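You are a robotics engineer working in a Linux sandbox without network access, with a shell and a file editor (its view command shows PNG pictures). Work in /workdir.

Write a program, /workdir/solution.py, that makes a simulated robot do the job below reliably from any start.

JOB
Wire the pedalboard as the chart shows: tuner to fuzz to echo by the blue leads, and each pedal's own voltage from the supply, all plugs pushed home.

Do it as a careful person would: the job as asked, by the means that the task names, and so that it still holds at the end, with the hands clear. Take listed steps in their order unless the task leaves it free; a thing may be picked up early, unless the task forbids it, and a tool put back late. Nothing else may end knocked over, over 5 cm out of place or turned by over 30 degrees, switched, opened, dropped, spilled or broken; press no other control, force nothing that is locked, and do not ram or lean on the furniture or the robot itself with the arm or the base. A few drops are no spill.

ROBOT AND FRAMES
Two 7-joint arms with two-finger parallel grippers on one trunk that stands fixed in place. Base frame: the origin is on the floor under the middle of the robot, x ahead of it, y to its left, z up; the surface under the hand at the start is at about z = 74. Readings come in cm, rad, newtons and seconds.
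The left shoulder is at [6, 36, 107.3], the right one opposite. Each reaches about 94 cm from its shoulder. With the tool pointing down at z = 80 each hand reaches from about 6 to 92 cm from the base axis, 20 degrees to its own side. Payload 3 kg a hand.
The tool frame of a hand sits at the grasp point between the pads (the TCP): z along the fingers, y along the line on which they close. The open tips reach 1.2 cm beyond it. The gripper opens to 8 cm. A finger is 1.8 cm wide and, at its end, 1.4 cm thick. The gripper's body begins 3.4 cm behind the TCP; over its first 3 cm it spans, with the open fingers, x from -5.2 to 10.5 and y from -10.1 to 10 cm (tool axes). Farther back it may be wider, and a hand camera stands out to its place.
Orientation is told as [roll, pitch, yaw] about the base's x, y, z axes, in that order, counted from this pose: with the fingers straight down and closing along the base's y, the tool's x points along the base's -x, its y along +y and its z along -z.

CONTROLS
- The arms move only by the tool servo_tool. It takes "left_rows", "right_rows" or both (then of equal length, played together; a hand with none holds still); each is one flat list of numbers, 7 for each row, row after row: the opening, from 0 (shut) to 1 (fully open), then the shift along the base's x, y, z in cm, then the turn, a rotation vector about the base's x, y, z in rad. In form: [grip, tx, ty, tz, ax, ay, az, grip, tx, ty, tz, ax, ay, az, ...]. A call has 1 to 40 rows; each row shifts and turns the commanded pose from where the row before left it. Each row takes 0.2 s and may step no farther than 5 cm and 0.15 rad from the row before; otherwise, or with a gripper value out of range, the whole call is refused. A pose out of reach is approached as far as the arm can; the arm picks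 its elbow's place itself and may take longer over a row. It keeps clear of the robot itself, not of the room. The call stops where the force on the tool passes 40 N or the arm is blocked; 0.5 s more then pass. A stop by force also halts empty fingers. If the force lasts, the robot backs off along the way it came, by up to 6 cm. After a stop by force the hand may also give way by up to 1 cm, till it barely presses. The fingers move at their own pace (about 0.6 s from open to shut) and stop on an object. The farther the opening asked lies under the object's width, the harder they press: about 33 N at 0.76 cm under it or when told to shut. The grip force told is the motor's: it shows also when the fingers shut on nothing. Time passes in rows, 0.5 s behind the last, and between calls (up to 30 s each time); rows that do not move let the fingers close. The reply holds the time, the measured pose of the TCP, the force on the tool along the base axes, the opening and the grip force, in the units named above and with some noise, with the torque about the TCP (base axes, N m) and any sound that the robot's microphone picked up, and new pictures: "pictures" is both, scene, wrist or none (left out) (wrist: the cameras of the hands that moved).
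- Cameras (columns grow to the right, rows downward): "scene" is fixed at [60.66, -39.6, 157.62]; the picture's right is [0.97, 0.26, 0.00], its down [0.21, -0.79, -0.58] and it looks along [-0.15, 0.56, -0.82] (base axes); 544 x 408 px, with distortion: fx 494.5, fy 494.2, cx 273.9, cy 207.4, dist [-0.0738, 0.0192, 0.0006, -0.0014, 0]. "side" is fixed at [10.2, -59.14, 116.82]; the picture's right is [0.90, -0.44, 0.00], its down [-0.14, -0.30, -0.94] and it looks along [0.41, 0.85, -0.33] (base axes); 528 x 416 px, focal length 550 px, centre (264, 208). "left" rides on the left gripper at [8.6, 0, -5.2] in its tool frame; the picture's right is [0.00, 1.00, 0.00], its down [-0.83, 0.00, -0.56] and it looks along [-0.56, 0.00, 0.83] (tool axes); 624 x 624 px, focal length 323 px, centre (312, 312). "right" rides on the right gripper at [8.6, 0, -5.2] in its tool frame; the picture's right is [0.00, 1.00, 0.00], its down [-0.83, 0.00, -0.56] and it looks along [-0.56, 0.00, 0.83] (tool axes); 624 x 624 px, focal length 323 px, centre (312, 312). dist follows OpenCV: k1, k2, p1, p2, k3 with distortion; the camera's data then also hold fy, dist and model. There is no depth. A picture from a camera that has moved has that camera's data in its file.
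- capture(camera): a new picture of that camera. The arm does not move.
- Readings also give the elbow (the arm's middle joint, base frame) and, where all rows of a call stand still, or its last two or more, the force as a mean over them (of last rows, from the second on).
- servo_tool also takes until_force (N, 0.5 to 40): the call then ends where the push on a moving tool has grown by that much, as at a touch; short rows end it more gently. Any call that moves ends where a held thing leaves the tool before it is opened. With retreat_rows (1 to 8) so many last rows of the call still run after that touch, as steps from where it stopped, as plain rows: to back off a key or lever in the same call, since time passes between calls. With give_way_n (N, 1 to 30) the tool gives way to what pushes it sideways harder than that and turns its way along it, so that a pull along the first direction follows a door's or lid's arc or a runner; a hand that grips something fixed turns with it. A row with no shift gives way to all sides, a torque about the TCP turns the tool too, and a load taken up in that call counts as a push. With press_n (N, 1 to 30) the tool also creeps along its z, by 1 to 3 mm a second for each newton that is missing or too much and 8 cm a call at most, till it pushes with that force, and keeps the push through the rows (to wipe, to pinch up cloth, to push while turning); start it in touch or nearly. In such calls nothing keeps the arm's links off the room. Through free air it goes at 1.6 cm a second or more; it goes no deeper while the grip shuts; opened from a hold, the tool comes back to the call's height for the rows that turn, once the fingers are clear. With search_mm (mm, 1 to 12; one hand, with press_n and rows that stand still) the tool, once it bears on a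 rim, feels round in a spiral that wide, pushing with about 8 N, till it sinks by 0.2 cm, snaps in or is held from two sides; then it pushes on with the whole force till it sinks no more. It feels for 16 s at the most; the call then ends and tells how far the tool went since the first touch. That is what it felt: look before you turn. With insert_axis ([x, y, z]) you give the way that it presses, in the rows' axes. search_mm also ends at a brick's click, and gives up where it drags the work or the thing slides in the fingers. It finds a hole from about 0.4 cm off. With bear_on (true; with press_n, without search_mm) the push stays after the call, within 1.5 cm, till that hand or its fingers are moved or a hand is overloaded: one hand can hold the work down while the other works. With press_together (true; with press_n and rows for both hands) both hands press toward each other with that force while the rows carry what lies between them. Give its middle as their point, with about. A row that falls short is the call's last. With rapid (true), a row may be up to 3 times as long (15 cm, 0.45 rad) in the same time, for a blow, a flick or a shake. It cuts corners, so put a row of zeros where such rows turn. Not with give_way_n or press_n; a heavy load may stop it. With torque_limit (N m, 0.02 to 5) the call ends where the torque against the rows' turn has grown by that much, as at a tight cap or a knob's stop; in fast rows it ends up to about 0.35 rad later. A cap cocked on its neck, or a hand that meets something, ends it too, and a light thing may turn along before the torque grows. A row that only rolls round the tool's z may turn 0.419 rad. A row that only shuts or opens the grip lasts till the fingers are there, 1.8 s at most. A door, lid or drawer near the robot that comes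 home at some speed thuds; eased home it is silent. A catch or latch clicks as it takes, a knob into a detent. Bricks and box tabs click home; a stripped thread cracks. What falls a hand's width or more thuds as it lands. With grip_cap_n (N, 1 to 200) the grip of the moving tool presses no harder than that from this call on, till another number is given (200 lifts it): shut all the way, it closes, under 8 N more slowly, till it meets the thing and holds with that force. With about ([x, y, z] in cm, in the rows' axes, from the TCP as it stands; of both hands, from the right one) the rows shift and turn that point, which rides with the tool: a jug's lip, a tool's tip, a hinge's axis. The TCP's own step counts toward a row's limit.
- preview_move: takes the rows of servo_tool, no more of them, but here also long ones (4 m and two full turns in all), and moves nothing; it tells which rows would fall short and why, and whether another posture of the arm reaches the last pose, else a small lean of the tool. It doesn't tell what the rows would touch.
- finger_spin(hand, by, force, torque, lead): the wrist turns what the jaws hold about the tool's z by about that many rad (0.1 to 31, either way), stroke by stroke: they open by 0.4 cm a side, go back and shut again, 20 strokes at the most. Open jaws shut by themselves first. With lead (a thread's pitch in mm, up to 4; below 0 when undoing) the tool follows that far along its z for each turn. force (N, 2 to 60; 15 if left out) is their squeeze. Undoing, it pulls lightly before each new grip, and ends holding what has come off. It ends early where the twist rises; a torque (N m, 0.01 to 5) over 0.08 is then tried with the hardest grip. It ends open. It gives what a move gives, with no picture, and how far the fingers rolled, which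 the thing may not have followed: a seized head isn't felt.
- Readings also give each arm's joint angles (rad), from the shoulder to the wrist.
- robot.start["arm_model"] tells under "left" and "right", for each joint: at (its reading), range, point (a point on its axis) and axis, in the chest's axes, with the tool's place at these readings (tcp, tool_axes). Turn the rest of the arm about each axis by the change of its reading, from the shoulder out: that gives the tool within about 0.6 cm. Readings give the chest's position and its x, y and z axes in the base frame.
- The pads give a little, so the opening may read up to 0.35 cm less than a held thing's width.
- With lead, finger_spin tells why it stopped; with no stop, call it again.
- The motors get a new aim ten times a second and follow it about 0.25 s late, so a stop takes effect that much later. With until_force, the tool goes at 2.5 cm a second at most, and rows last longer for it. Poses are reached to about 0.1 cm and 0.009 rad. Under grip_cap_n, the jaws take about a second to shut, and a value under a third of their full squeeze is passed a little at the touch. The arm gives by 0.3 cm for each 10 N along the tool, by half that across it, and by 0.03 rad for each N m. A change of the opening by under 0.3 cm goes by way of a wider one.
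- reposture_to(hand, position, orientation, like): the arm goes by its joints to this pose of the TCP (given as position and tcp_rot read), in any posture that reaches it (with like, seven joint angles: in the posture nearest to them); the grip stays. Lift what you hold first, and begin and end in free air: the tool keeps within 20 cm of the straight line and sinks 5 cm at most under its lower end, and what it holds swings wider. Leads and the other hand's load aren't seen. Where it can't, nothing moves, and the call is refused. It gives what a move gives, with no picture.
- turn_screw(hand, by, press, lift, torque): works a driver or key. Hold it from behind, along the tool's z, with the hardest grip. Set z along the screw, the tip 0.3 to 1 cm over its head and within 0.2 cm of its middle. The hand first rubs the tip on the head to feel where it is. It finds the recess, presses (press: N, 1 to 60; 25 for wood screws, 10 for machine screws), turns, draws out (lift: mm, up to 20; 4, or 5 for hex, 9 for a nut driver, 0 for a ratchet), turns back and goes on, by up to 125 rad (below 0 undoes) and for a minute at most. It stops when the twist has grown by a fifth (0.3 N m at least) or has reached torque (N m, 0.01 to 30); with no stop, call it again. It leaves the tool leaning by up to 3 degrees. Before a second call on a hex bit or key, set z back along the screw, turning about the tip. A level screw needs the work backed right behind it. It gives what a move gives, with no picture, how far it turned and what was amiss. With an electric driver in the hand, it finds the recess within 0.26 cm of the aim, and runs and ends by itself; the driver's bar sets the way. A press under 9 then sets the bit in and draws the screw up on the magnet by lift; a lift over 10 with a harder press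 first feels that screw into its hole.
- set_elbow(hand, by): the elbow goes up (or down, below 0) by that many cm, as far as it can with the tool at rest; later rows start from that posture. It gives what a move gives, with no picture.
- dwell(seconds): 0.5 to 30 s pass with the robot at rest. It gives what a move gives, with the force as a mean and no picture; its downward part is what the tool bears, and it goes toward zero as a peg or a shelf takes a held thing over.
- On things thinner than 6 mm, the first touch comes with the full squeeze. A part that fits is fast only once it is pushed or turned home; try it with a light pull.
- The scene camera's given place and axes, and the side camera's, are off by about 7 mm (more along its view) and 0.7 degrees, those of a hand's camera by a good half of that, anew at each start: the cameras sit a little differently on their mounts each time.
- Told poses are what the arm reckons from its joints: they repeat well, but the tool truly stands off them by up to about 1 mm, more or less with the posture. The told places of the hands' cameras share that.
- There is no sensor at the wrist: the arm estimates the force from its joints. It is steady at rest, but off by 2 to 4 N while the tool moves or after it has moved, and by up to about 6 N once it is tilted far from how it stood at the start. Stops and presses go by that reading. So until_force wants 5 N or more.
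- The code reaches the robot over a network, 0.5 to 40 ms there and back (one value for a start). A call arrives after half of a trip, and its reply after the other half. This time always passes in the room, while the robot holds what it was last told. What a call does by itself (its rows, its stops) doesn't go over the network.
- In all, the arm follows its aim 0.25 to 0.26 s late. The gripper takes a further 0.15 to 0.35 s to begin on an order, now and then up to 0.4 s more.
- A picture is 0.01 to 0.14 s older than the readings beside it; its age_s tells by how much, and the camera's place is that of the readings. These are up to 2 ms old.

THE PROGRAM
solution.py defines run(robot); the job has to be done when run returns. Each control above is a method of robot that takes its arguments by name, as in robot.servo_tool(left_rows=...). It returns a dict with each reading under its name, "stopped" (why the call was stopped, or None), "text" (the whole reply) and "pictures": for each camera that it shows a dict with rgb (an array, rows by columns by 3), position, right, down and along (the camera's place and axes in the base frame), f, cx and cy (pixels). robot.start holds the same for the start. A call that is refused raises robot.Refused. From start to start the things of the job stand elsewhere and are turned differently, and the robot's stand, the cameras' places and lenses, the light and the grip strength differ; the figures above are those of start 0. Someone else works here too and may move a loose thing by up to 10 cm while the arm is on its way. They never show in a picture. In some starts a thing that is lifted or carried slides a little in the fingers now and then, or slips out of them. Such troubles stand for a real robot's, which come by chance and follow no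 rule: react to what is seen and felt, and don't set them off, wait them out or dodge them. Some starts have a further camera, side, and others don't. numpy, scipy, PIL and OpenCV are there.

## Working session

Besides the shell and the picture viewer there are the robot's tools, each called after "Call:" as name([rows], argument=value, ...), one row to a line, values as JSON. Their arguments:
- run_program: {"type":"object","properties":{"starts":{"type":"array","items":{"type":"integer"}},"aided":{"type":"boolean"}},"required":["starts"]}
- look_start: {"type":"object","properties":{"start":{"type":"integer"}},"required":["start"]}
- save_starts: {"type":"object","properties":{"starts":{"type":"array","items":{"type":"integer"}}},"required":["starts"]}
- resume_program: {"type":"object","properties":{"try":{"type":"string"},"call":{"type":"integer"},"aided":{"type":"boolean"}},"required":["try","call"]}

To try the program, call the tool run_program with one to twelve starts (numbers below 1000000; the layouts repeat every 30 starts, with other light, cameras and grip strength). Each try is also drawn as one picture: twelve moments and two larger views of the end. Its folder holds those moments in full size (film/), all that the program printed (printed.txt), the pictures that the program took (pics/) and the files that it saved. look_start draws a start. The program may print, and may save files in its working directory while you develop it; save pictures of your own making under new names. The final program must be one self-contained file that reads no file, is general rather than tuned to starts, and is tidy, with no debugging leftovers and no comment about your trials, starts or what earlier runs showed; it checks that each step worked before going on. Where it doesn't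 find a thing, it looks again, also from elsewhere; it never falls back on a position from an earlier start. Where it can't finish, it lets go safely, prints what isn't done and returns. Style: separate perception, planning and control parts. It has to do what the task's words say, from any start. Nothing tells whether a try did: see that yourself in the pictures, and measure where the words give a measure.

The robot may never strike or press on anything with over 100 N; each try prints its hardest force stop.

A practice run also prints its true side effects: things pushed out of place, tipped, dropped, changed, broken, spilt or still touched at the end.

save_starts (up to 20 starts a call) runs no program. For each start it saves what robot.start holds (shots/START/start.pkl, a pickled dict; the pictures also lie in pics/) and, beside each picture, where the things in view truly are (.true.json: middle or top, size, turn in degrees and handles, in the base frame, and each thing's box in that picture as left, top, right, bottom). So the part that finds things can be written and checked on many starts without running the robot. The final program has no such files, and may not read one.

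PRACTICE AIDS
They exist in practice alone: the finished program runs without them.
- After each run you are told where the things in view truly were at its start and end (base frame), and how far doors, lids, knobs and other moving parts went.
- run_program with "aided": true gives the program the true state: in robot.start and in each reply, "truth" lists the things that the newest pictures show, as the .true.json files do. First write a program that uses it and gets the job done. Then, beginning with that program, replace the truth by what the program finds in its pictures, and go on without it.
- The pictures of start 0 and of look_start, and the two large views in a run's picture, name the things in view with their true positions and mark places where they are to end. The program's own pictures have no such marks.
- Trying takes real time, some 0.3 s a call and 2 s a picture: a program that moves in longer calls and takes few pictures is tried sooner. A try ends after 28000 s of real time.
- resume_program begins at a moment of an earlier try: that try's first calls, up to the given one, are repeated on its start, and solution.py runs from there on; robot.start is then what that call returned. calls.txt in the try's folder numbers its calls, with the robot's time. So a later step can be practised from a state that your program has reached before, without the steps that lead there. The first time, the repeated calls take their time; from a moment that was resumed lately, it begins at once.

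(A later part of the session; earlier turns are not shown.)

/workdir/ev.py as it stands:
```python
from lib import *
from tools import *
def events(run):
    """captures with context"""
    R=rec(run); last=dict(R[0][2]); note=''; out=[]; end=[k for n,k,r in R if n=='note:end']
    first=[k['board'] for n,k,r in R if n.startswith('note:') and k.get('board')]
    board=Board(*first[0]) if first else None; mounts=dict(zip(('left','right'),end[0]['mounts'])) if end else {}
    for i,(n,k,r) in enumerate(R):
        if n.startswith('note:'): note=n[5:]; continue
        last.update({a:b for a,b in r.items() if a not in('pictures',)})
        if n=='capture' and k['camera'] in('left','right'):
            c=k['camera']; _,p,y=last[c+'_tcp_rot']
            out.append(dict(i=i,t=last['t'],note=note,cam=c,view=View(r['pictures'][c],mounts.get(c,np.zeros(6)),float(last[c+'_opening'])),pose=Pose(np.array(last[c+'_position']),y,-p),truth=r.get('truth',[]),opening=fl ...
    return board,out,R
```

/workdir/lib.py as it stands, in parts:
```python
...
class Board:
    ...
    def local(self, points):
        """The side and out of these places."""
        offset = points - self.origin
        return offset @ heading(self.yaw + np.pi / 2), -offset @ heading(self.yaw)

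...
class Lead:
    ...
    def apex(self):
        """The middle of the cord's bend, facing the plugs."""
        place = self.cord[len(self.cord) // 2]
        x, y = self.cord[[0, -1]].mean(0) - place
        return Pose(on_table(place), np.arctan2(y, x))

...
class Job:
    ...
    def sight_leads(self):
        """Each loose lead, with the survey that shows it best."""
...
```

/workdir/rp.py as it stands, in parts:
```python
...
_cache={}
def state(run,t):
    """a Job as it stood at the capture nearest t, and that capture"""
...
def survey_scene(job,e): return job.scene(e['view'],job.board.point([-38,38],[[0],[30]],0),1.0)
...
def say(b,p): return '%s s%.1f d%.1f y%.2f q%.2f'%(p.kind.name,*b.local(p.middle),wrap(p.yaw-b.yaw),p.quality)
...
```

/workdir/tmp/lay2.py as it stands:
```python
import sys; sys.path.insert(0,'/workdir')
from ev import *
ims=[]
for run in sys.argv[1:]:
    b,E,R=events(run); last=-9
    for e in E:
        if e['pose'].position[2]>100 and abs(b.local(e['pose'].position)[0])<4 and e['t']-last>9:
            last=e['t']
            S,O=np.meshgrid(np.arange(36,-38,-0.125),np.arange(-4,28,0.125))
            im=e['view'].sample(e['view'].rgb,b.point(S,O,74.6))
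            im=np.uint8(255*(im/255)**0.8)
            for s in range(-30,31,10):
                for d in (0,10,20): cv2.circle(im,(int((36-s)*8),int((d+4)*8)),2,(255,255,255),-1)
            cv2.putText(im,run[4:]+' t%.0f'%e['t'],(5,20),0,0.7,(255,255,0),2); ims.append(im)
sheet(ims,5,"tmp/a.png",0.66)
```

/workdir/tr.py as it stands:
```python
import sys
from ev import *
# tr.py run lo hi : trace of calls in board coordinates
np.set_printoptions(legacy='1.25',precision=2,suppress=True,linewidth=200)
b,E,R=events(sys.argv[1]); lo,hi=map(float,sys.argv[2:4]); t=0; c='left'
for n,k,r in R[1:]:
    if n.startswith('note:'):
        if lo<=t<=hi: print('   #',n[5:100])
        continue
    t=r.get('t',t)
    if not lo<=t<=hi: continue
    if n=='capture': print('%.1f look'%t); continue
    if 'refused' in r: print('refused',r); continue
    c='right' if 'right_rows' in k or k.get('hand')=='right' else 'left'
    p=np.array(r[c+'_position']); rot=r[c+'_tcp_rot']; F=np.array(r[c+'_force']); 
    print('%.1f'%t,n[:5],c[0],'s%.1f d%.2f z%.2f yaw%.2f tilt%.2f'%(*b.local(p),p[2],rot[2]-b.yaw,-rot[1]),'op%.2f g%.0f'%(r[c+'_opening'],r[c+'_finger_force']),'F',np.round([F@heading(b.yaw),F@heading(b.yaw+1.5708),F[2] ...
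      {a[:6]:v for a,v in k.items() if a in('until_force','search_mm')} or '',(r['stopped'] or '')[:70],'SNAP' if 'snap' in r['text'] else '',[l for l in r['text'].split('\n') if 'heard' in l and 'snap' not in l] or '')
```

View /workdir/tmp/a.png

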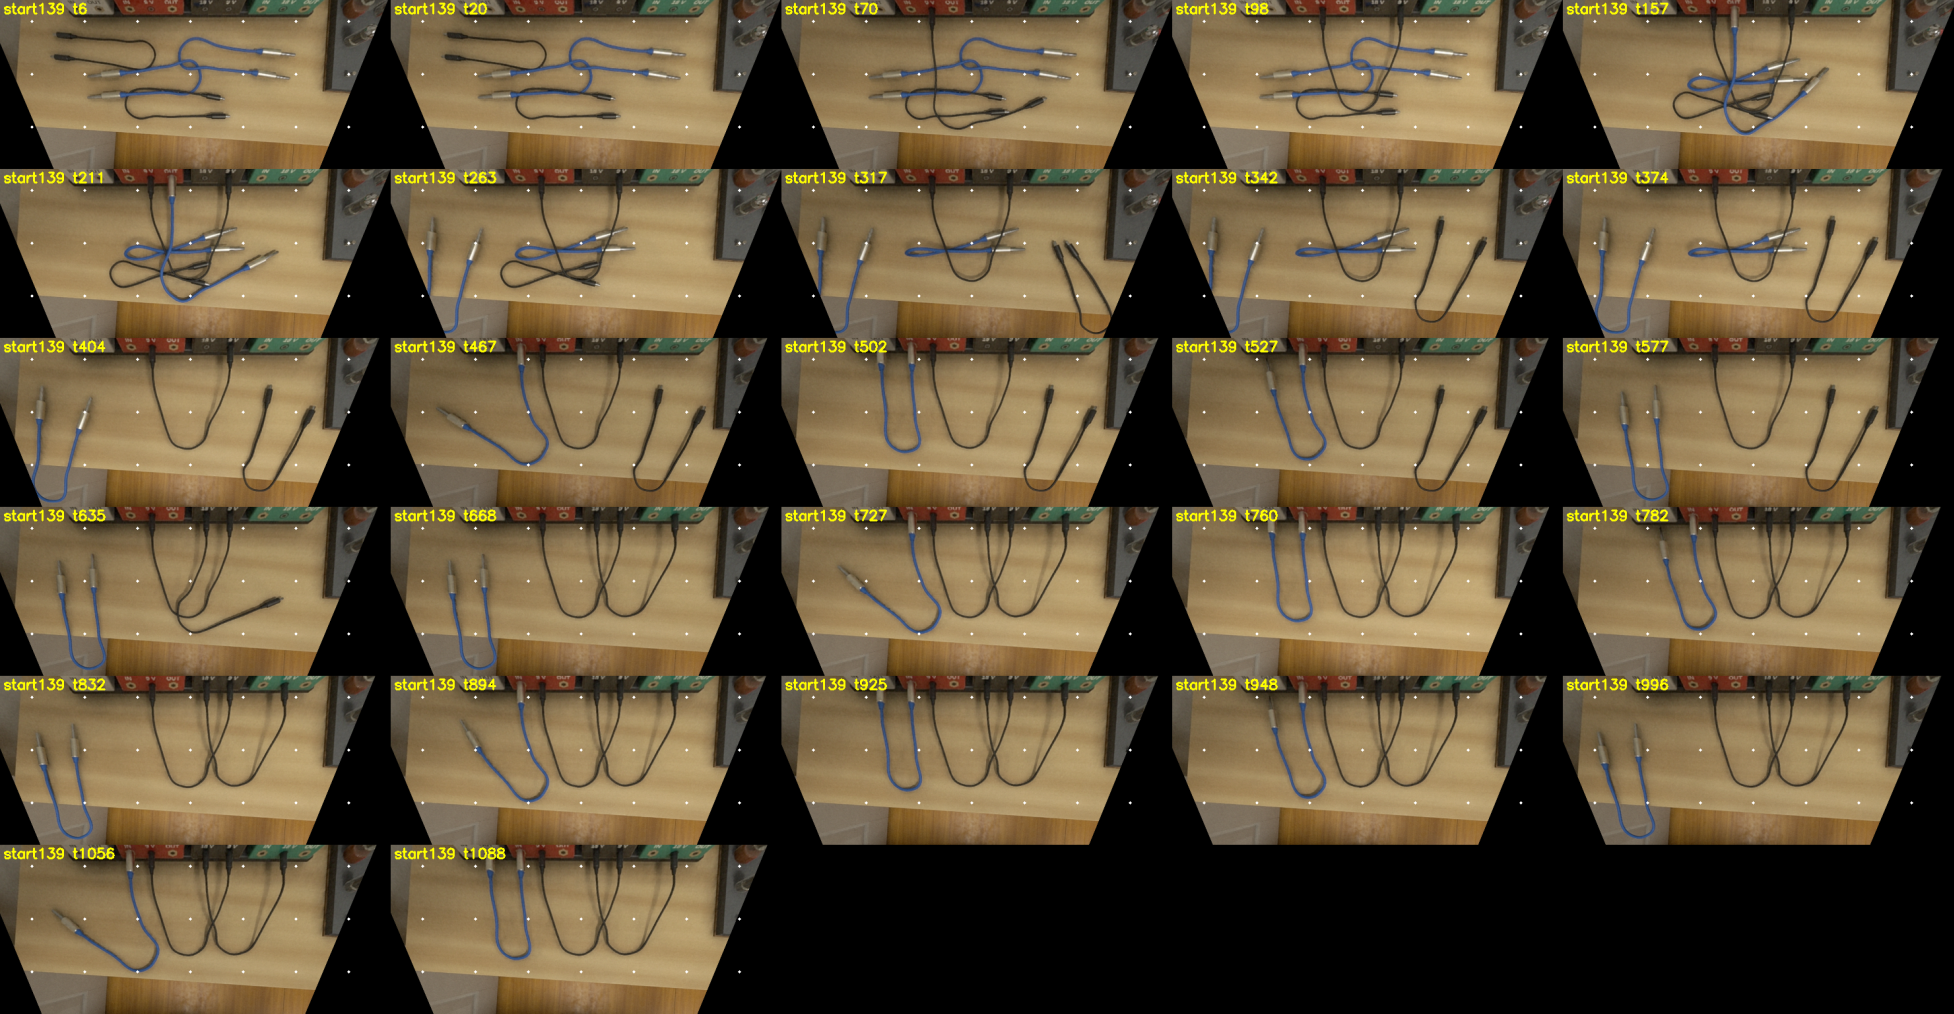

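```bash
cd /workdir && python tr.py 037_start139 346 406; python tr.py 037_start128 44 58;  python tr.py 037_start128 288 313; python v.py 037_start139:374-405 037_start128:39-56,287-312 scale=0.6 cols=5; ls runs/037_start139/film
```

```text
347.8 servo l s-13.9 d13.93 z101.11 yaw-0.00 tilt-0.15 op7.99 g0 F [-1 -1  0]    
347.8 look
   # Dragging a blue lead into the open with the left hand.
356.3 servo l s13.5 d11.82 z86.94 yaw1.86 tilt-0.00 op3.51 g0 F [0 1 0]    
357.4 servo l s13.5 d11.95 z79.94 yaw1.86 tilt0.01 op3.51 g0 F [-1  0  1]    
360.8 servo l s13.6 d11.81 z75.34 yaw1.86 tilt-0.00 op3.51 g0 F [1 1 1] {'until_': 8.0}   
362.1 servo l s13.6 d11.81 z75.34 yaw1.86 tilt-0.00 op0.00 g16 F [0 1 2]    
363.2 servo l s13.6 d11.81 z75.34 yaw1.86 tilt-0.00 op3.50 g0 F [0 1 2]    
   # Trouble: the fingers shut to 0.00 cm, not to 0.55 cm
365.0 servo l s13.6 d11.83 z86.94 yaw1.86 tilt-0.00 op3.50 g0 F [1 0 1]    
366.1 repos l s13.5 d11.79 z86.94 yaw1.87 tilt-0.01 op3.50 g0 F [0 1 0]    
370.5 servo l s13.5 d11.78 z96.03 yaw1.87 tilt-0.01 op7.99 g0 F [-1 -1  0] {'until_': 7.0}   
373.9 servo l s2.8 d12.09 z101.09 yaw-0.01 tilt-0.15 op7.99 g0 F [0 2 0]    
373.9 look
375.9 servo l s16.7 d14.03 z101.00 yaw0.00 tilt-0.15 op7.99 g0 F [ 0 -1  0]    
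375.9 look
   # Dragging a blue lead into the open with the left hand.
383.7 servo l s10.4 d11.76 z86.97 yaw1.80 tilt-0.01 op3.02 g0 F [0 1 1]    
384.9 servo l s10.4 d11.93 z79.99 yaw1.79 tilt0.01 op3.02 g0 F [-1  0  3]    
388.2 servo l s10.4 d11.76 z75.41 yaw1.80 tilt-0.00 op3.02 g0 F [1 0 3] {'until_': 8.0}   
389.3 servo l s10.4 d11.77 z75.44 yaw1.80 tilt-0.00 op0.46 g21 F [-1  1  0]    
393.9 servo l s5.9 d19.79 z76.84 yaw1.28 tilt-0.00 op0.46 g21 F [2 1 2] {'until_': 8.0}   
395.0 servo l s5.9 d19.79 z76.84 yaw1.28 tilt-0.00 op1.37 g0 F [1 1 2]    
396.8 servo l s5.9 d19.77 z86.97 yaw1.28 tilt-0.00 op1.36 g0 F [ 1  0 -2]    
401.1 servo l s5.9 d19.80 z96.12 yaw1.28 tilt-0.00 op7.99 g0 F [-1  0 -2] {'until_': 7.0}   
403.6 servo l s2.7 d11.96 z101.04 yaw-0.01 tilt-0.15 op7.99 g0 F [-2  2  0]    ['heard: thud']
403.6 look
405.6 servo l s16.8 d14.13 z100.95 yaw-0.00 tilt-0.14 op7.99 g0 F [ 1 -2  1]    
405.6 look
47.1 repos l s2.6 d12.01 z100.92 yaw0.00 tilt-0.15 op7.96 g0 F [0 0 0]    
49.0 servo l s-18.9 d4.43 z86.95 yaw-0.66 tilt0.13 op5.66 g0 F [-2 -1  0]    
49.0 look
50.3 repos l s-18.9 d4.38 z86.96 yaw-0.66 tilt0.13 op5.66 g0 F [-1 -1 -1]    
51.6 servo l s-15.9 d8.59 z80.01 yaw-0.67 tilt0.00 op5.66 g0 F [ 0  1 -1]    
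54.9 servo l s-15.8 d8.47 z75.40 yaw-0.67 tilt-0.00 op5.66 g0 F [-1  0  2] {'until_': 8.0}   
56.0 servo l s-15.9 d8.49 z75.40 yaw-0.67 tilt-0.00 op1.25 g45 F [-1  2  2]  stopped in row 1 (left hand): the force on the tool passed its limit a  
289.2 servo l s8.4 d8.85 z87.11 yaw0.71 tilt-0.01 op2.69 g0 F [ 0 -1  1]    
289.2 look
290.6 servo l s5.4 d12.91 z79.94 yaw0.70 tilt0.01 op2.69 g0 F [ 0 -1  0]    
294.0 servo l s5.4 d12.70 z75.43 yaw0.70 tilt-0.00 op2.69 g0 F [-2 -1  2] {'until_': 8.0}   
295.0 servo l s5.4 d12.80 z75.50 yaw0.70 tilt-0.00 op1.76 g5 F [-1  0 -1]  stopped in row 1 (left hand): the force on the tool passed its limit a  
295.7 servo l s5.4 d12.71 z75.42 yaw0.70 tilt-0.00 op2.61 g0 F [ 0 -1 -2]    
   # Trouble: the fingers shut to 1.76 cm, not to 1.05 cm
297.4 servo l s5.5 d12.75 z86.94 yaw0.70 tilt-0.00 op2.61 g0 F [ 0  0 -1]    
301.7 servo l s5.5 d12.69 z96.13 yaw0.70 tilt-0.00 op8.00 g0 F [ 0 -2 -2] {'until_': 7.0}   
303.4 servo l s-2.3 d12.06 z101.00 yaw-0.00 tilt-0.15 op8.00 g0 F [0 1 1]    
303.4 look
   # Taking a black plug to fuzz 9 V with the left hand.
305.6 servo l s6.8 d7.79 z87.03 yaw0.33 tilt-0.01 op3.59 g0 F [-1 -3  0]    
305.6 look
307.1 servo l s5.3 d12.55 z80.01 yaw0.32 tilt0.01 op3.59 g0 F [ 0 -1  1]    
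310.5 servo l s5.4 d12.53 z75.42 yaw0.32 tilt-0.00 op3.59 g0 F [-1 -1 -1] {'until_': 8.0} stopped in row 14 (left hand): the force on the tool passed its limit   
311.2 servo l s5.4 d12.50 z75.52 yaw0.32 tilt-0.00 op3.59 g0 F [-1 -1 -2]    
312.3 servo l s5.4 d12.50 z75.54 yaw0.32 tilt-0.00 op0.94 g46 F [-1 -1 -2]    
00_0s.png
01_41s.png
02_81s.png
03_119s.png
04_177s.png
05_261s.png
06_361s.png
07_502s.png
08_699s.png
09_824s.png
10_966s.png
11_1094s.png
```

View /workdir/tmp/a.png

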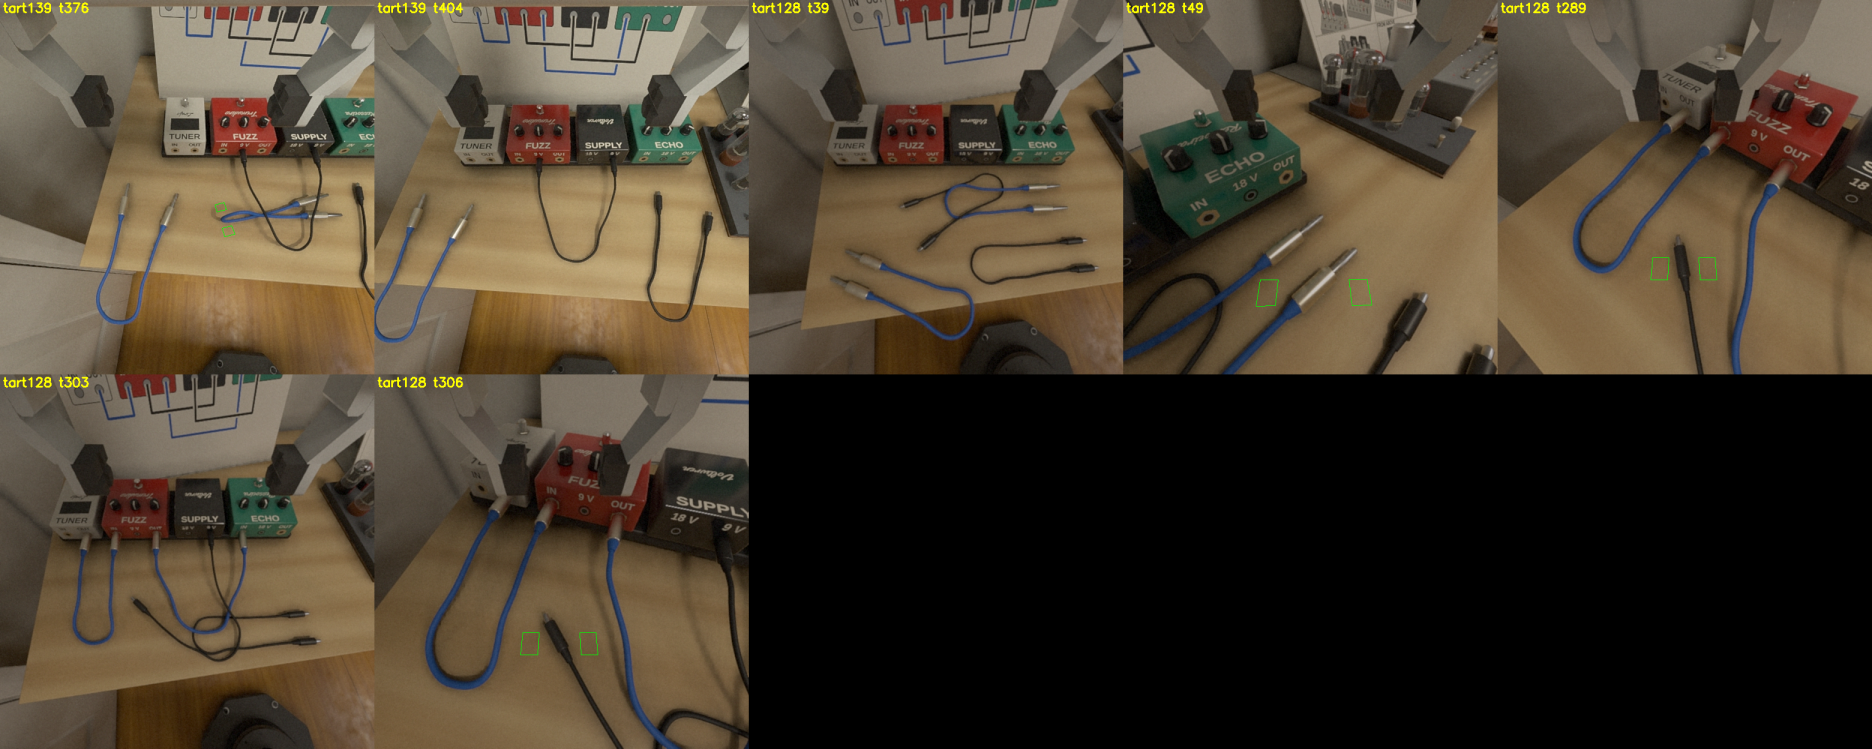

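```bash
cd /workdir && cat > tmp/q2.py <<'E'
import sys; sys.path.insert(0,'/workdir')
from rp import *
import rp
for a in sys.argv[1:]:
    run,t=a.split(':'); job,e=state(run,float(t)); b=job.board
    es=[x for x in rp._cache[run][1] if e['t']<=x['t']<e['t']+6 and x['pose'].position[2]>100]
    scs=[survey_scene(job,x) for x in es]; job.surveys=lambda:iter(scs)
    print(a,[s.name for s in job.filled])
    for sc in scs: print('  plugs',[say(b,p) for p in sc.plugs])
    try:
        for l in job.sight_leads(): print('  lead',[say(b,p) for p in l.plugs],'flaws %.1f'%l.flaws,'sure',l.sure,'apex %.0f,%.0f'%b.local(l.apex.position))
    except Trouble as x: print(x)
E
python tmp/q2.py 037_start139:502 037_start139:760 037_start139:925 037_start139:374; python v.py 037_start139:502-508 scale=0.8
```

```text
037_start139:502 ['fuzz 9 V', 'supply 9 V', 'fuzz in', 'tuner out']
  plugs ['black s-14.7 d6.8 y-0.21 q0.81', 'black s-22.4 d10.6 y-0.49 q0.77']
  plugs ['black s-15.0 d6.9 y-0.19 q0.67', 'black s-10.2 d20.0 y2.61 q0.59']
  plugs ['black s-22.4 d10.7 y-0.48 q0.88', 'black s-14.7 d6.9 y-0.19 q0.84']
  lead ['black s-14.7 d6.9 y-0.19 q0.84', 'black s-22.4 d10.7 y-0.48 q0.88'] flaws 1.7 sure True apex -12,25
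  lead ['blue s28.4 d-14.7 y0.52 q0.00', 'blue s10.6 d19.3 y-2.12 q0.00'] flaws 0.0 sure True apex 18,2
037_start139:760 ['fuzz 9 V', 'supply 9 V', 'supply 18 V', 'echo 18 V', 'fuzz in', 'tuner out']
  plugs []
  plugs []
  plugs []
  lead ['blue s10.3 d19.2 y-2.12 q0.00', 'blue s21.5 d-17.3 y0.13 q0.00'] flaws 0.0 sure True apex 19,2
037_start139:925 ['fuzz 9 V', 'supply 9 V', 'supply 18 V', 'echo 18 V', 'fuzz in', 'tuner out']
  plugs []
  plugs []
  plugs []
  lead ['blue s28.4 d-14.7 y0.52 q0.00', 'blue s10.5 d19.8 y-2.27 q0.00'] flaws 0.0 sure True apex 18,2
037_start139:374 ['fuzz 9 V', 'supply 9 V']
  plugs ['blue s20.1 d10.7 y-0.34 q0.95', 'blue s28.5 d8.6 y-0.07 q0.92', 'blue s-6.6 d11.3 y-1.55 q0.84', 'blue s-5.5 d8.4 y-1.29 q0.82', 'black s-14.7 d6.8 y-0.21 q0.86', 'black s-22.4 d10.6 y-0.48 q0.77']
  plugs ['blue s28.3 d8.5 y-0.07 q0.91', 'blue s20.0 d10.6 y-0.35 q0.88', 'blue s-6.9 d11.2 y-1.56 q0.85', 'blue s-5.8 d8.3 y-1.28 q0.75', 'black s-15.0 d6.8 y-0.18 q0.70', 'black s-10.2 d20.0 y2.61 q0.59']
  lead ['blue s28.5 d8.6 y-0.07 q0.92', 'blue s20.1 d10.7 y-0.34 q0.95'] flaws 1.9 sure True apex 27,27
  lead ['black s-14.7 d6.8 y-0.21 q0.86', 'black s-22.4 d10.6 y-0.48 q0.77'] flaws 2.1 sure True apex -12,25
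  lead ['blue s-6.9 d11.2 y-1.56 q0.85', 'blue s-5.8 d8.3 y-1.28 q0.75'] flaws 12.0 sure True apex 10,12
```

View /workdir/tmp/a.png

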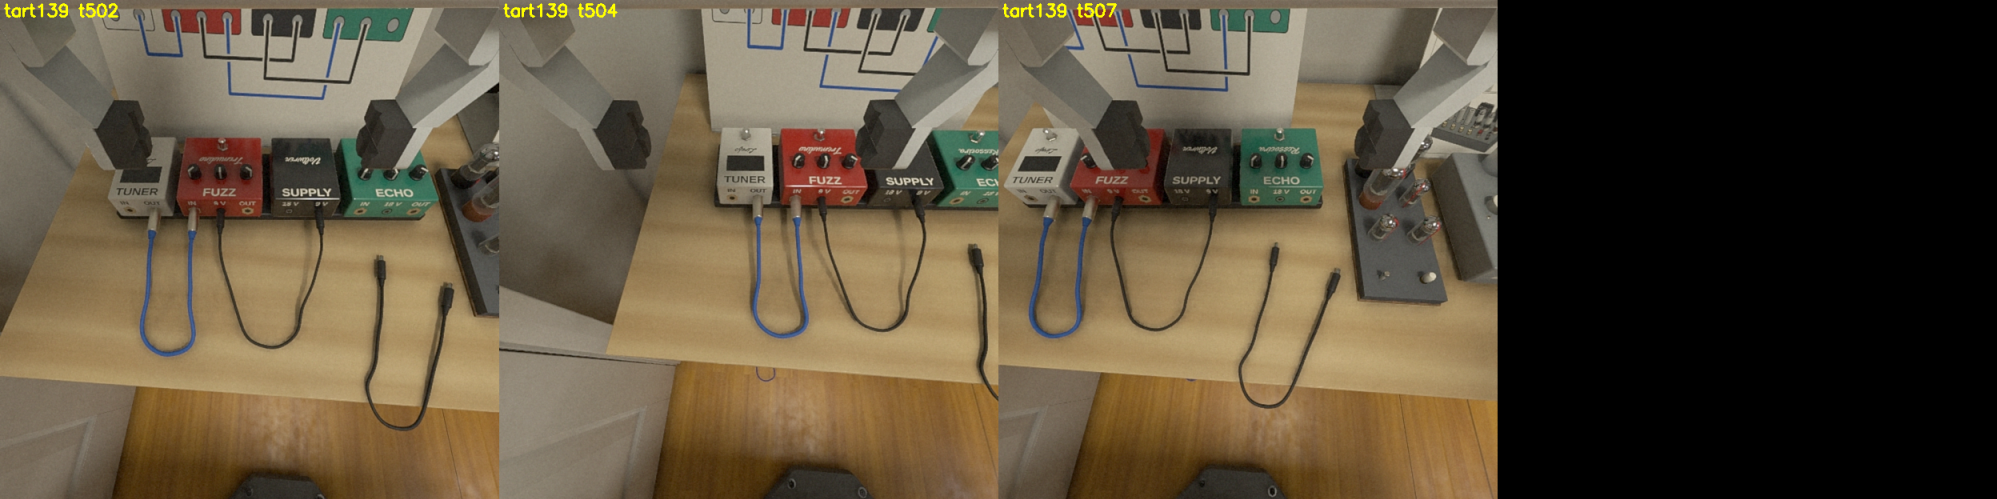

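```bash
cd /workdir && python tmp/lay2.py 037_start120 037_start131 037_start149; cp tmp/a.png tmp/b.png; python v.py 037_start120:210-240 037_start131:365-381 scale=0.6 cols=5; python tr.py 037_start120 212 228
```

```text
213.0 servo l s9.2 d11.06 z86.94 yaw0.80 tilt-0.01 op3.08 g0 F [-1  0  0]    
213.0 look
214.6 servo l s5.4 d14.19 z80.11 yaw0.81 tilt0.00 op3.08 g0 F [-2 -1  1]    
218.1 servo l s5.4 d14.26 z75.36 yaw0.80 tilt0.00 op3.08 g0 F [-1  0  0] {'until_': 8.0}   
219.4 servo l s5.4 d14.28 z75.27 yaw0.80 tilt0.00 op1.00 g28 F [-1  1 -1]    
224.8 servo l s5.4 d14.31 z87.02 yaw0.81 tilt0.00 op0.97 g28 F [ 0  0 -2] {'until_': 8.0}   
226.5 servo l s6.8 d12.42 z87.10 yaw0.01 tilt-0.00 op0.97 g28 F [-1  0  0]    
227.8 servo l s6.8 d12.55 z80.23 yaw0.00 tilt0.01 op0.97 g28 F [ 0 -1  0]    
227.8 look
```

View /workdir/tmp/b.png

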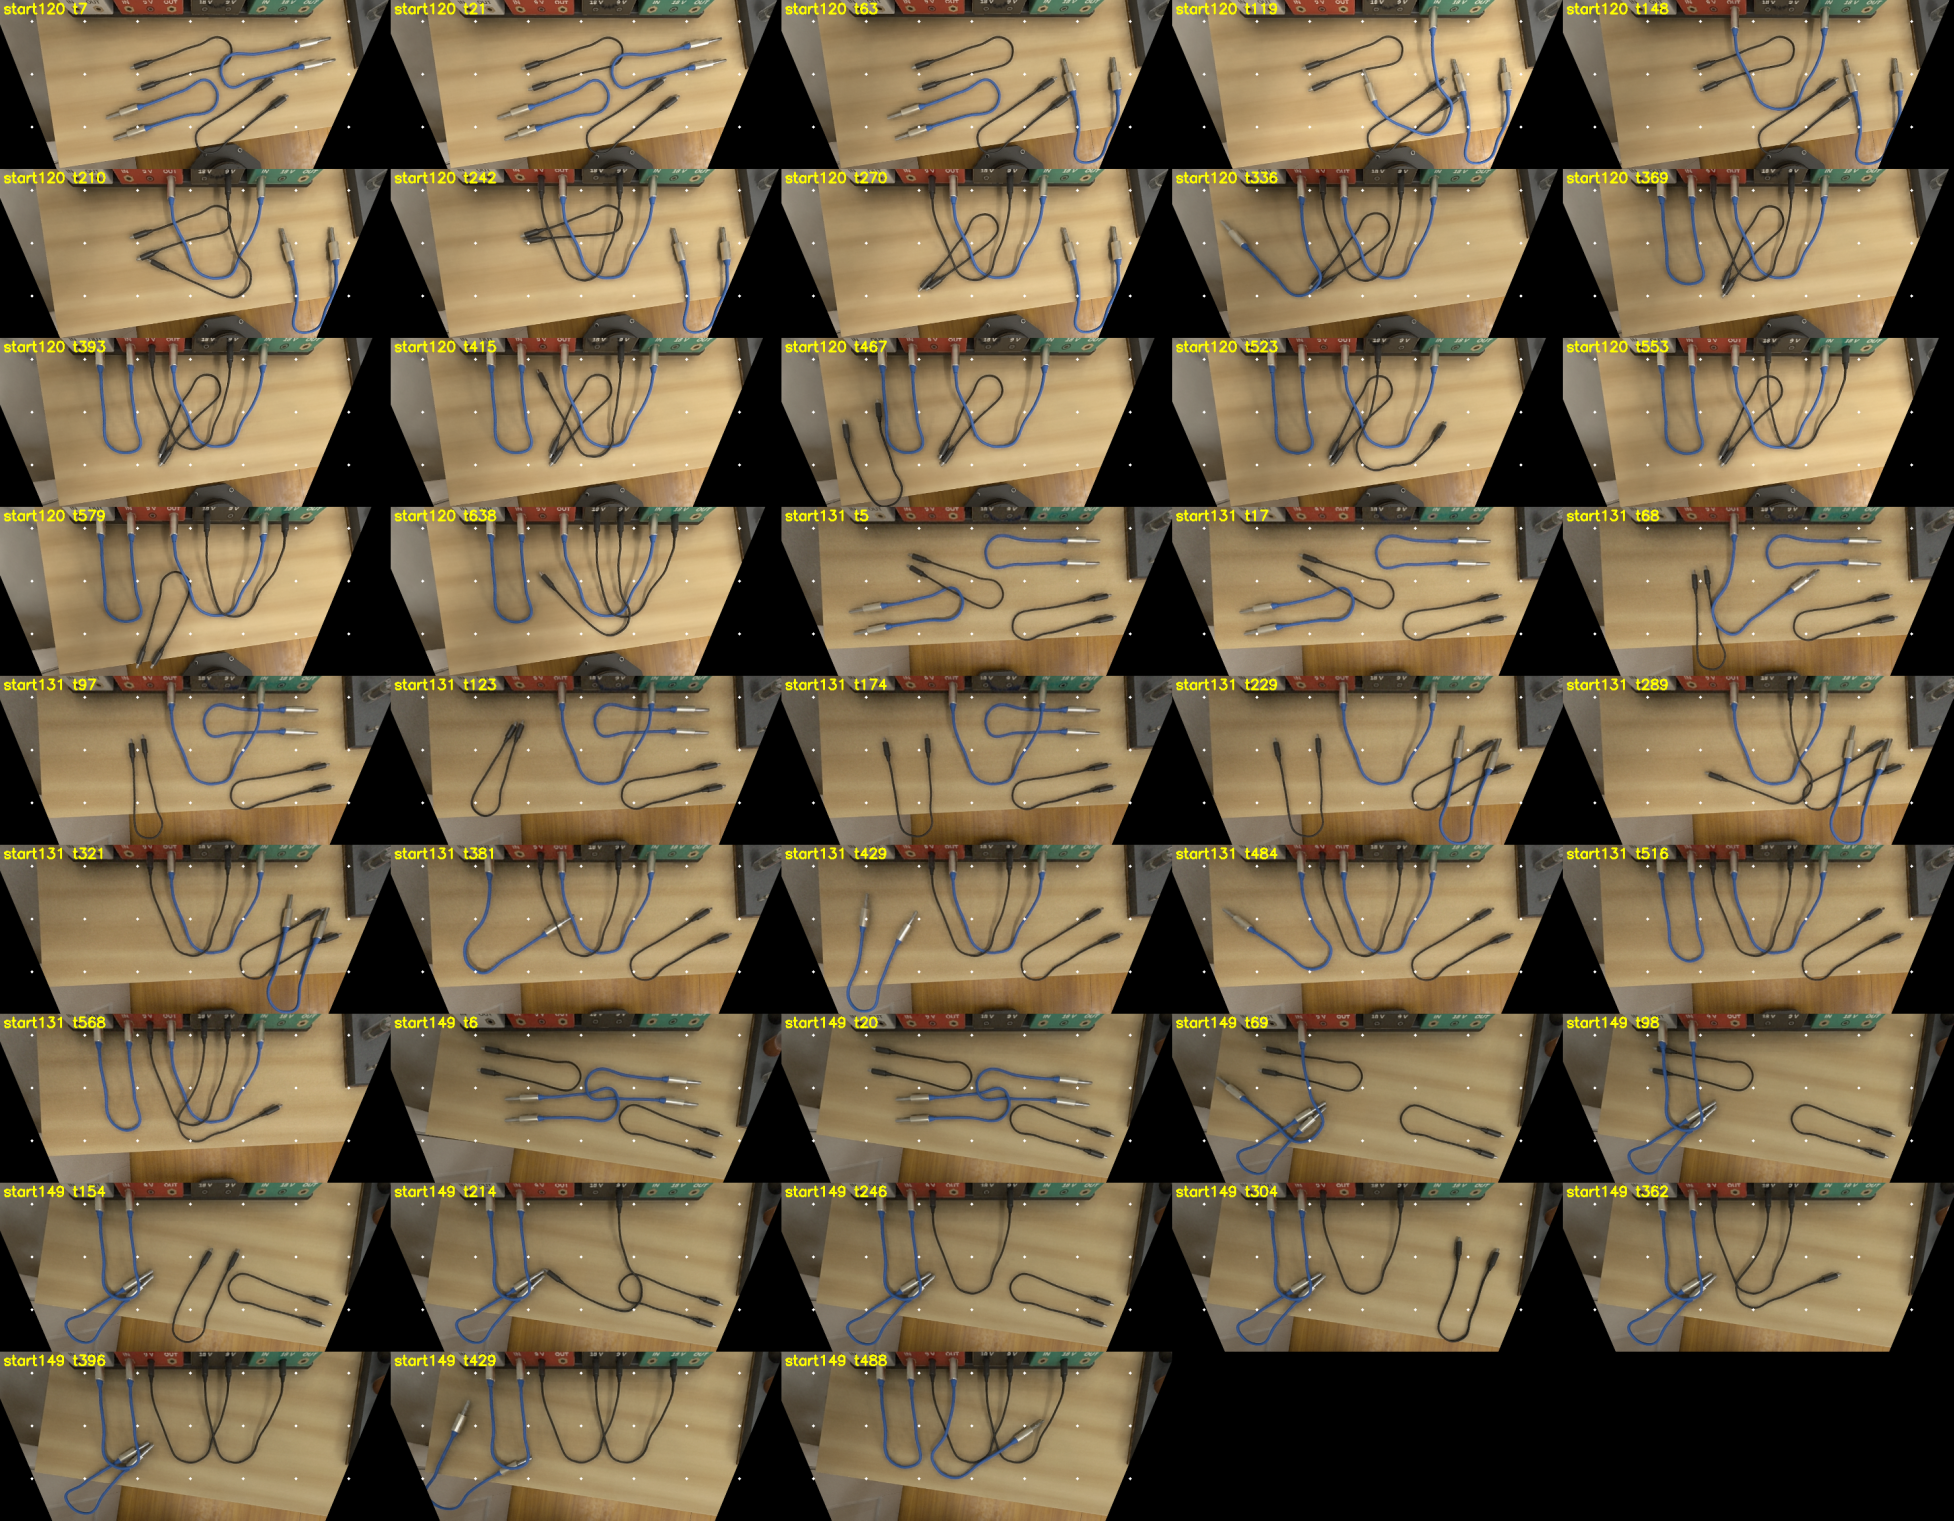

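View /workdir/tmp/a.png

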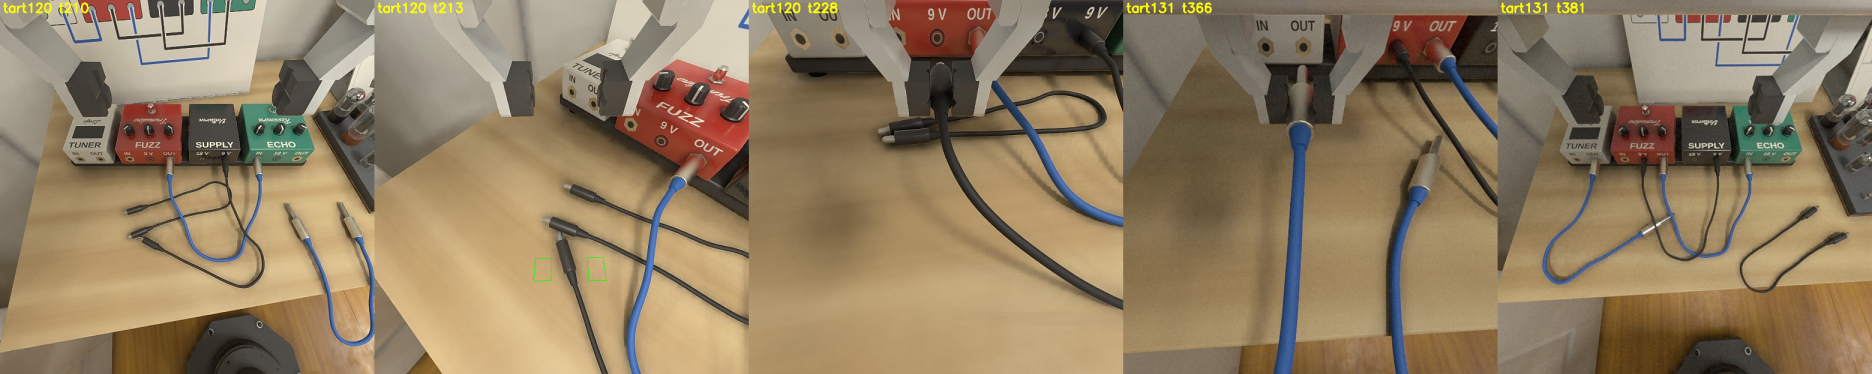

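```bash
cd /workdir && for r in 030_start19 035_start79 032_start29 035_start89; do echo $r; head -12 runs/$r/printed.txt | cut -c1-90; done; cat tmp/lay2.py; python tmp/lay2.py 030_start19 035_start79 032_start29 035_start89
```

```text
030_start19
17 blue cord to LAY left
60 blue cord to LAY left
110 blue>echo in left
160 blue>fuzz out left
193 black cord to LAY left
253 black cord to LAY left
311 black>supply 9 V left
368 black>fuzz 9 V left
402 blue>LAY left
455 black>supply 18 V left
509 black>echo 18 V left
538 blue>fuzz in left
035_start79
18 blue>tuner out left
56   hold [-1.12 -0.01  0.43  0.02  0.55]
71 blue>fuzz in left
94   rock -0.3 False
96   rock 0.3 False
96   push False 0.18 -0.86
122 black>LAY left
186 blue>echo in left
228   hold [-1.89 -0.04  0.26 -0.09  0.61]
243 Laying the lead in echo in again left
282   hold [-1.31 -0.04  0.64 -0.    0.55]
296 Laying the lead in echo in again left
032_start29
19 blue>LAY left
69 black>fuzz 9 V left
118 black>supply 9 V left
151 blue>fuzz in left
210 blue>tuner out left
244 black cord to LAY left
304 blue cord to LAY left
356 black>LAY left
416 blue>fuzz out left
470 blue>echo in left
504 black>LAY left
562 Unplugging tuner out to make way for another lead.
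035_start89
18 black cord to LAY left
33 Trouble: something is in the way of the fingers
36 blue>fuzz in left
86 blue>tuner out left
119 black>fuzz 9 V left
180 black>supply 9 V left
213 black cord to LAY left
263 black>LAY left
315 Dragging a blue lead into the open left
345 black>LAY left
402 black>supply 18 V left
442   hold [-1.42  0.13  0.81  0.17  0.3 ]
import sys; sys.path.insert(0,'/workdir')
from ev import *
ims=[]
for run in sys.argv[1:]:
    b,E,R=events(run); last=-9
    for e in E:
        if e['pose'].position[2]>100 and abs(b.local(e['pose'].position)[0])<4 and e['t']-last>9:
            last=e['t']
            S,O=np.meshgrid(np.arange(36,-38,-0.125),np.arange(-4,28,0.125))
            im=e['view'].sample(e['view'].rgb,b.point(S,O,74.6))
            im=np.uint8(255*(im/255)**0.8)
            for s in range(-30,31,10):
                for d in (0,10,20): cv2.circle(im,(int((36-s)*8),int((d+4)*8)),2,(255,255,255),-1)
            cv2.putText(im,run[4:]+' t%.0f'%e['t'],(5,20),0,0.7,(255,255,0),2); ims.append(im)
sheet(ims,5,"tmp/a.png",0.66)
```

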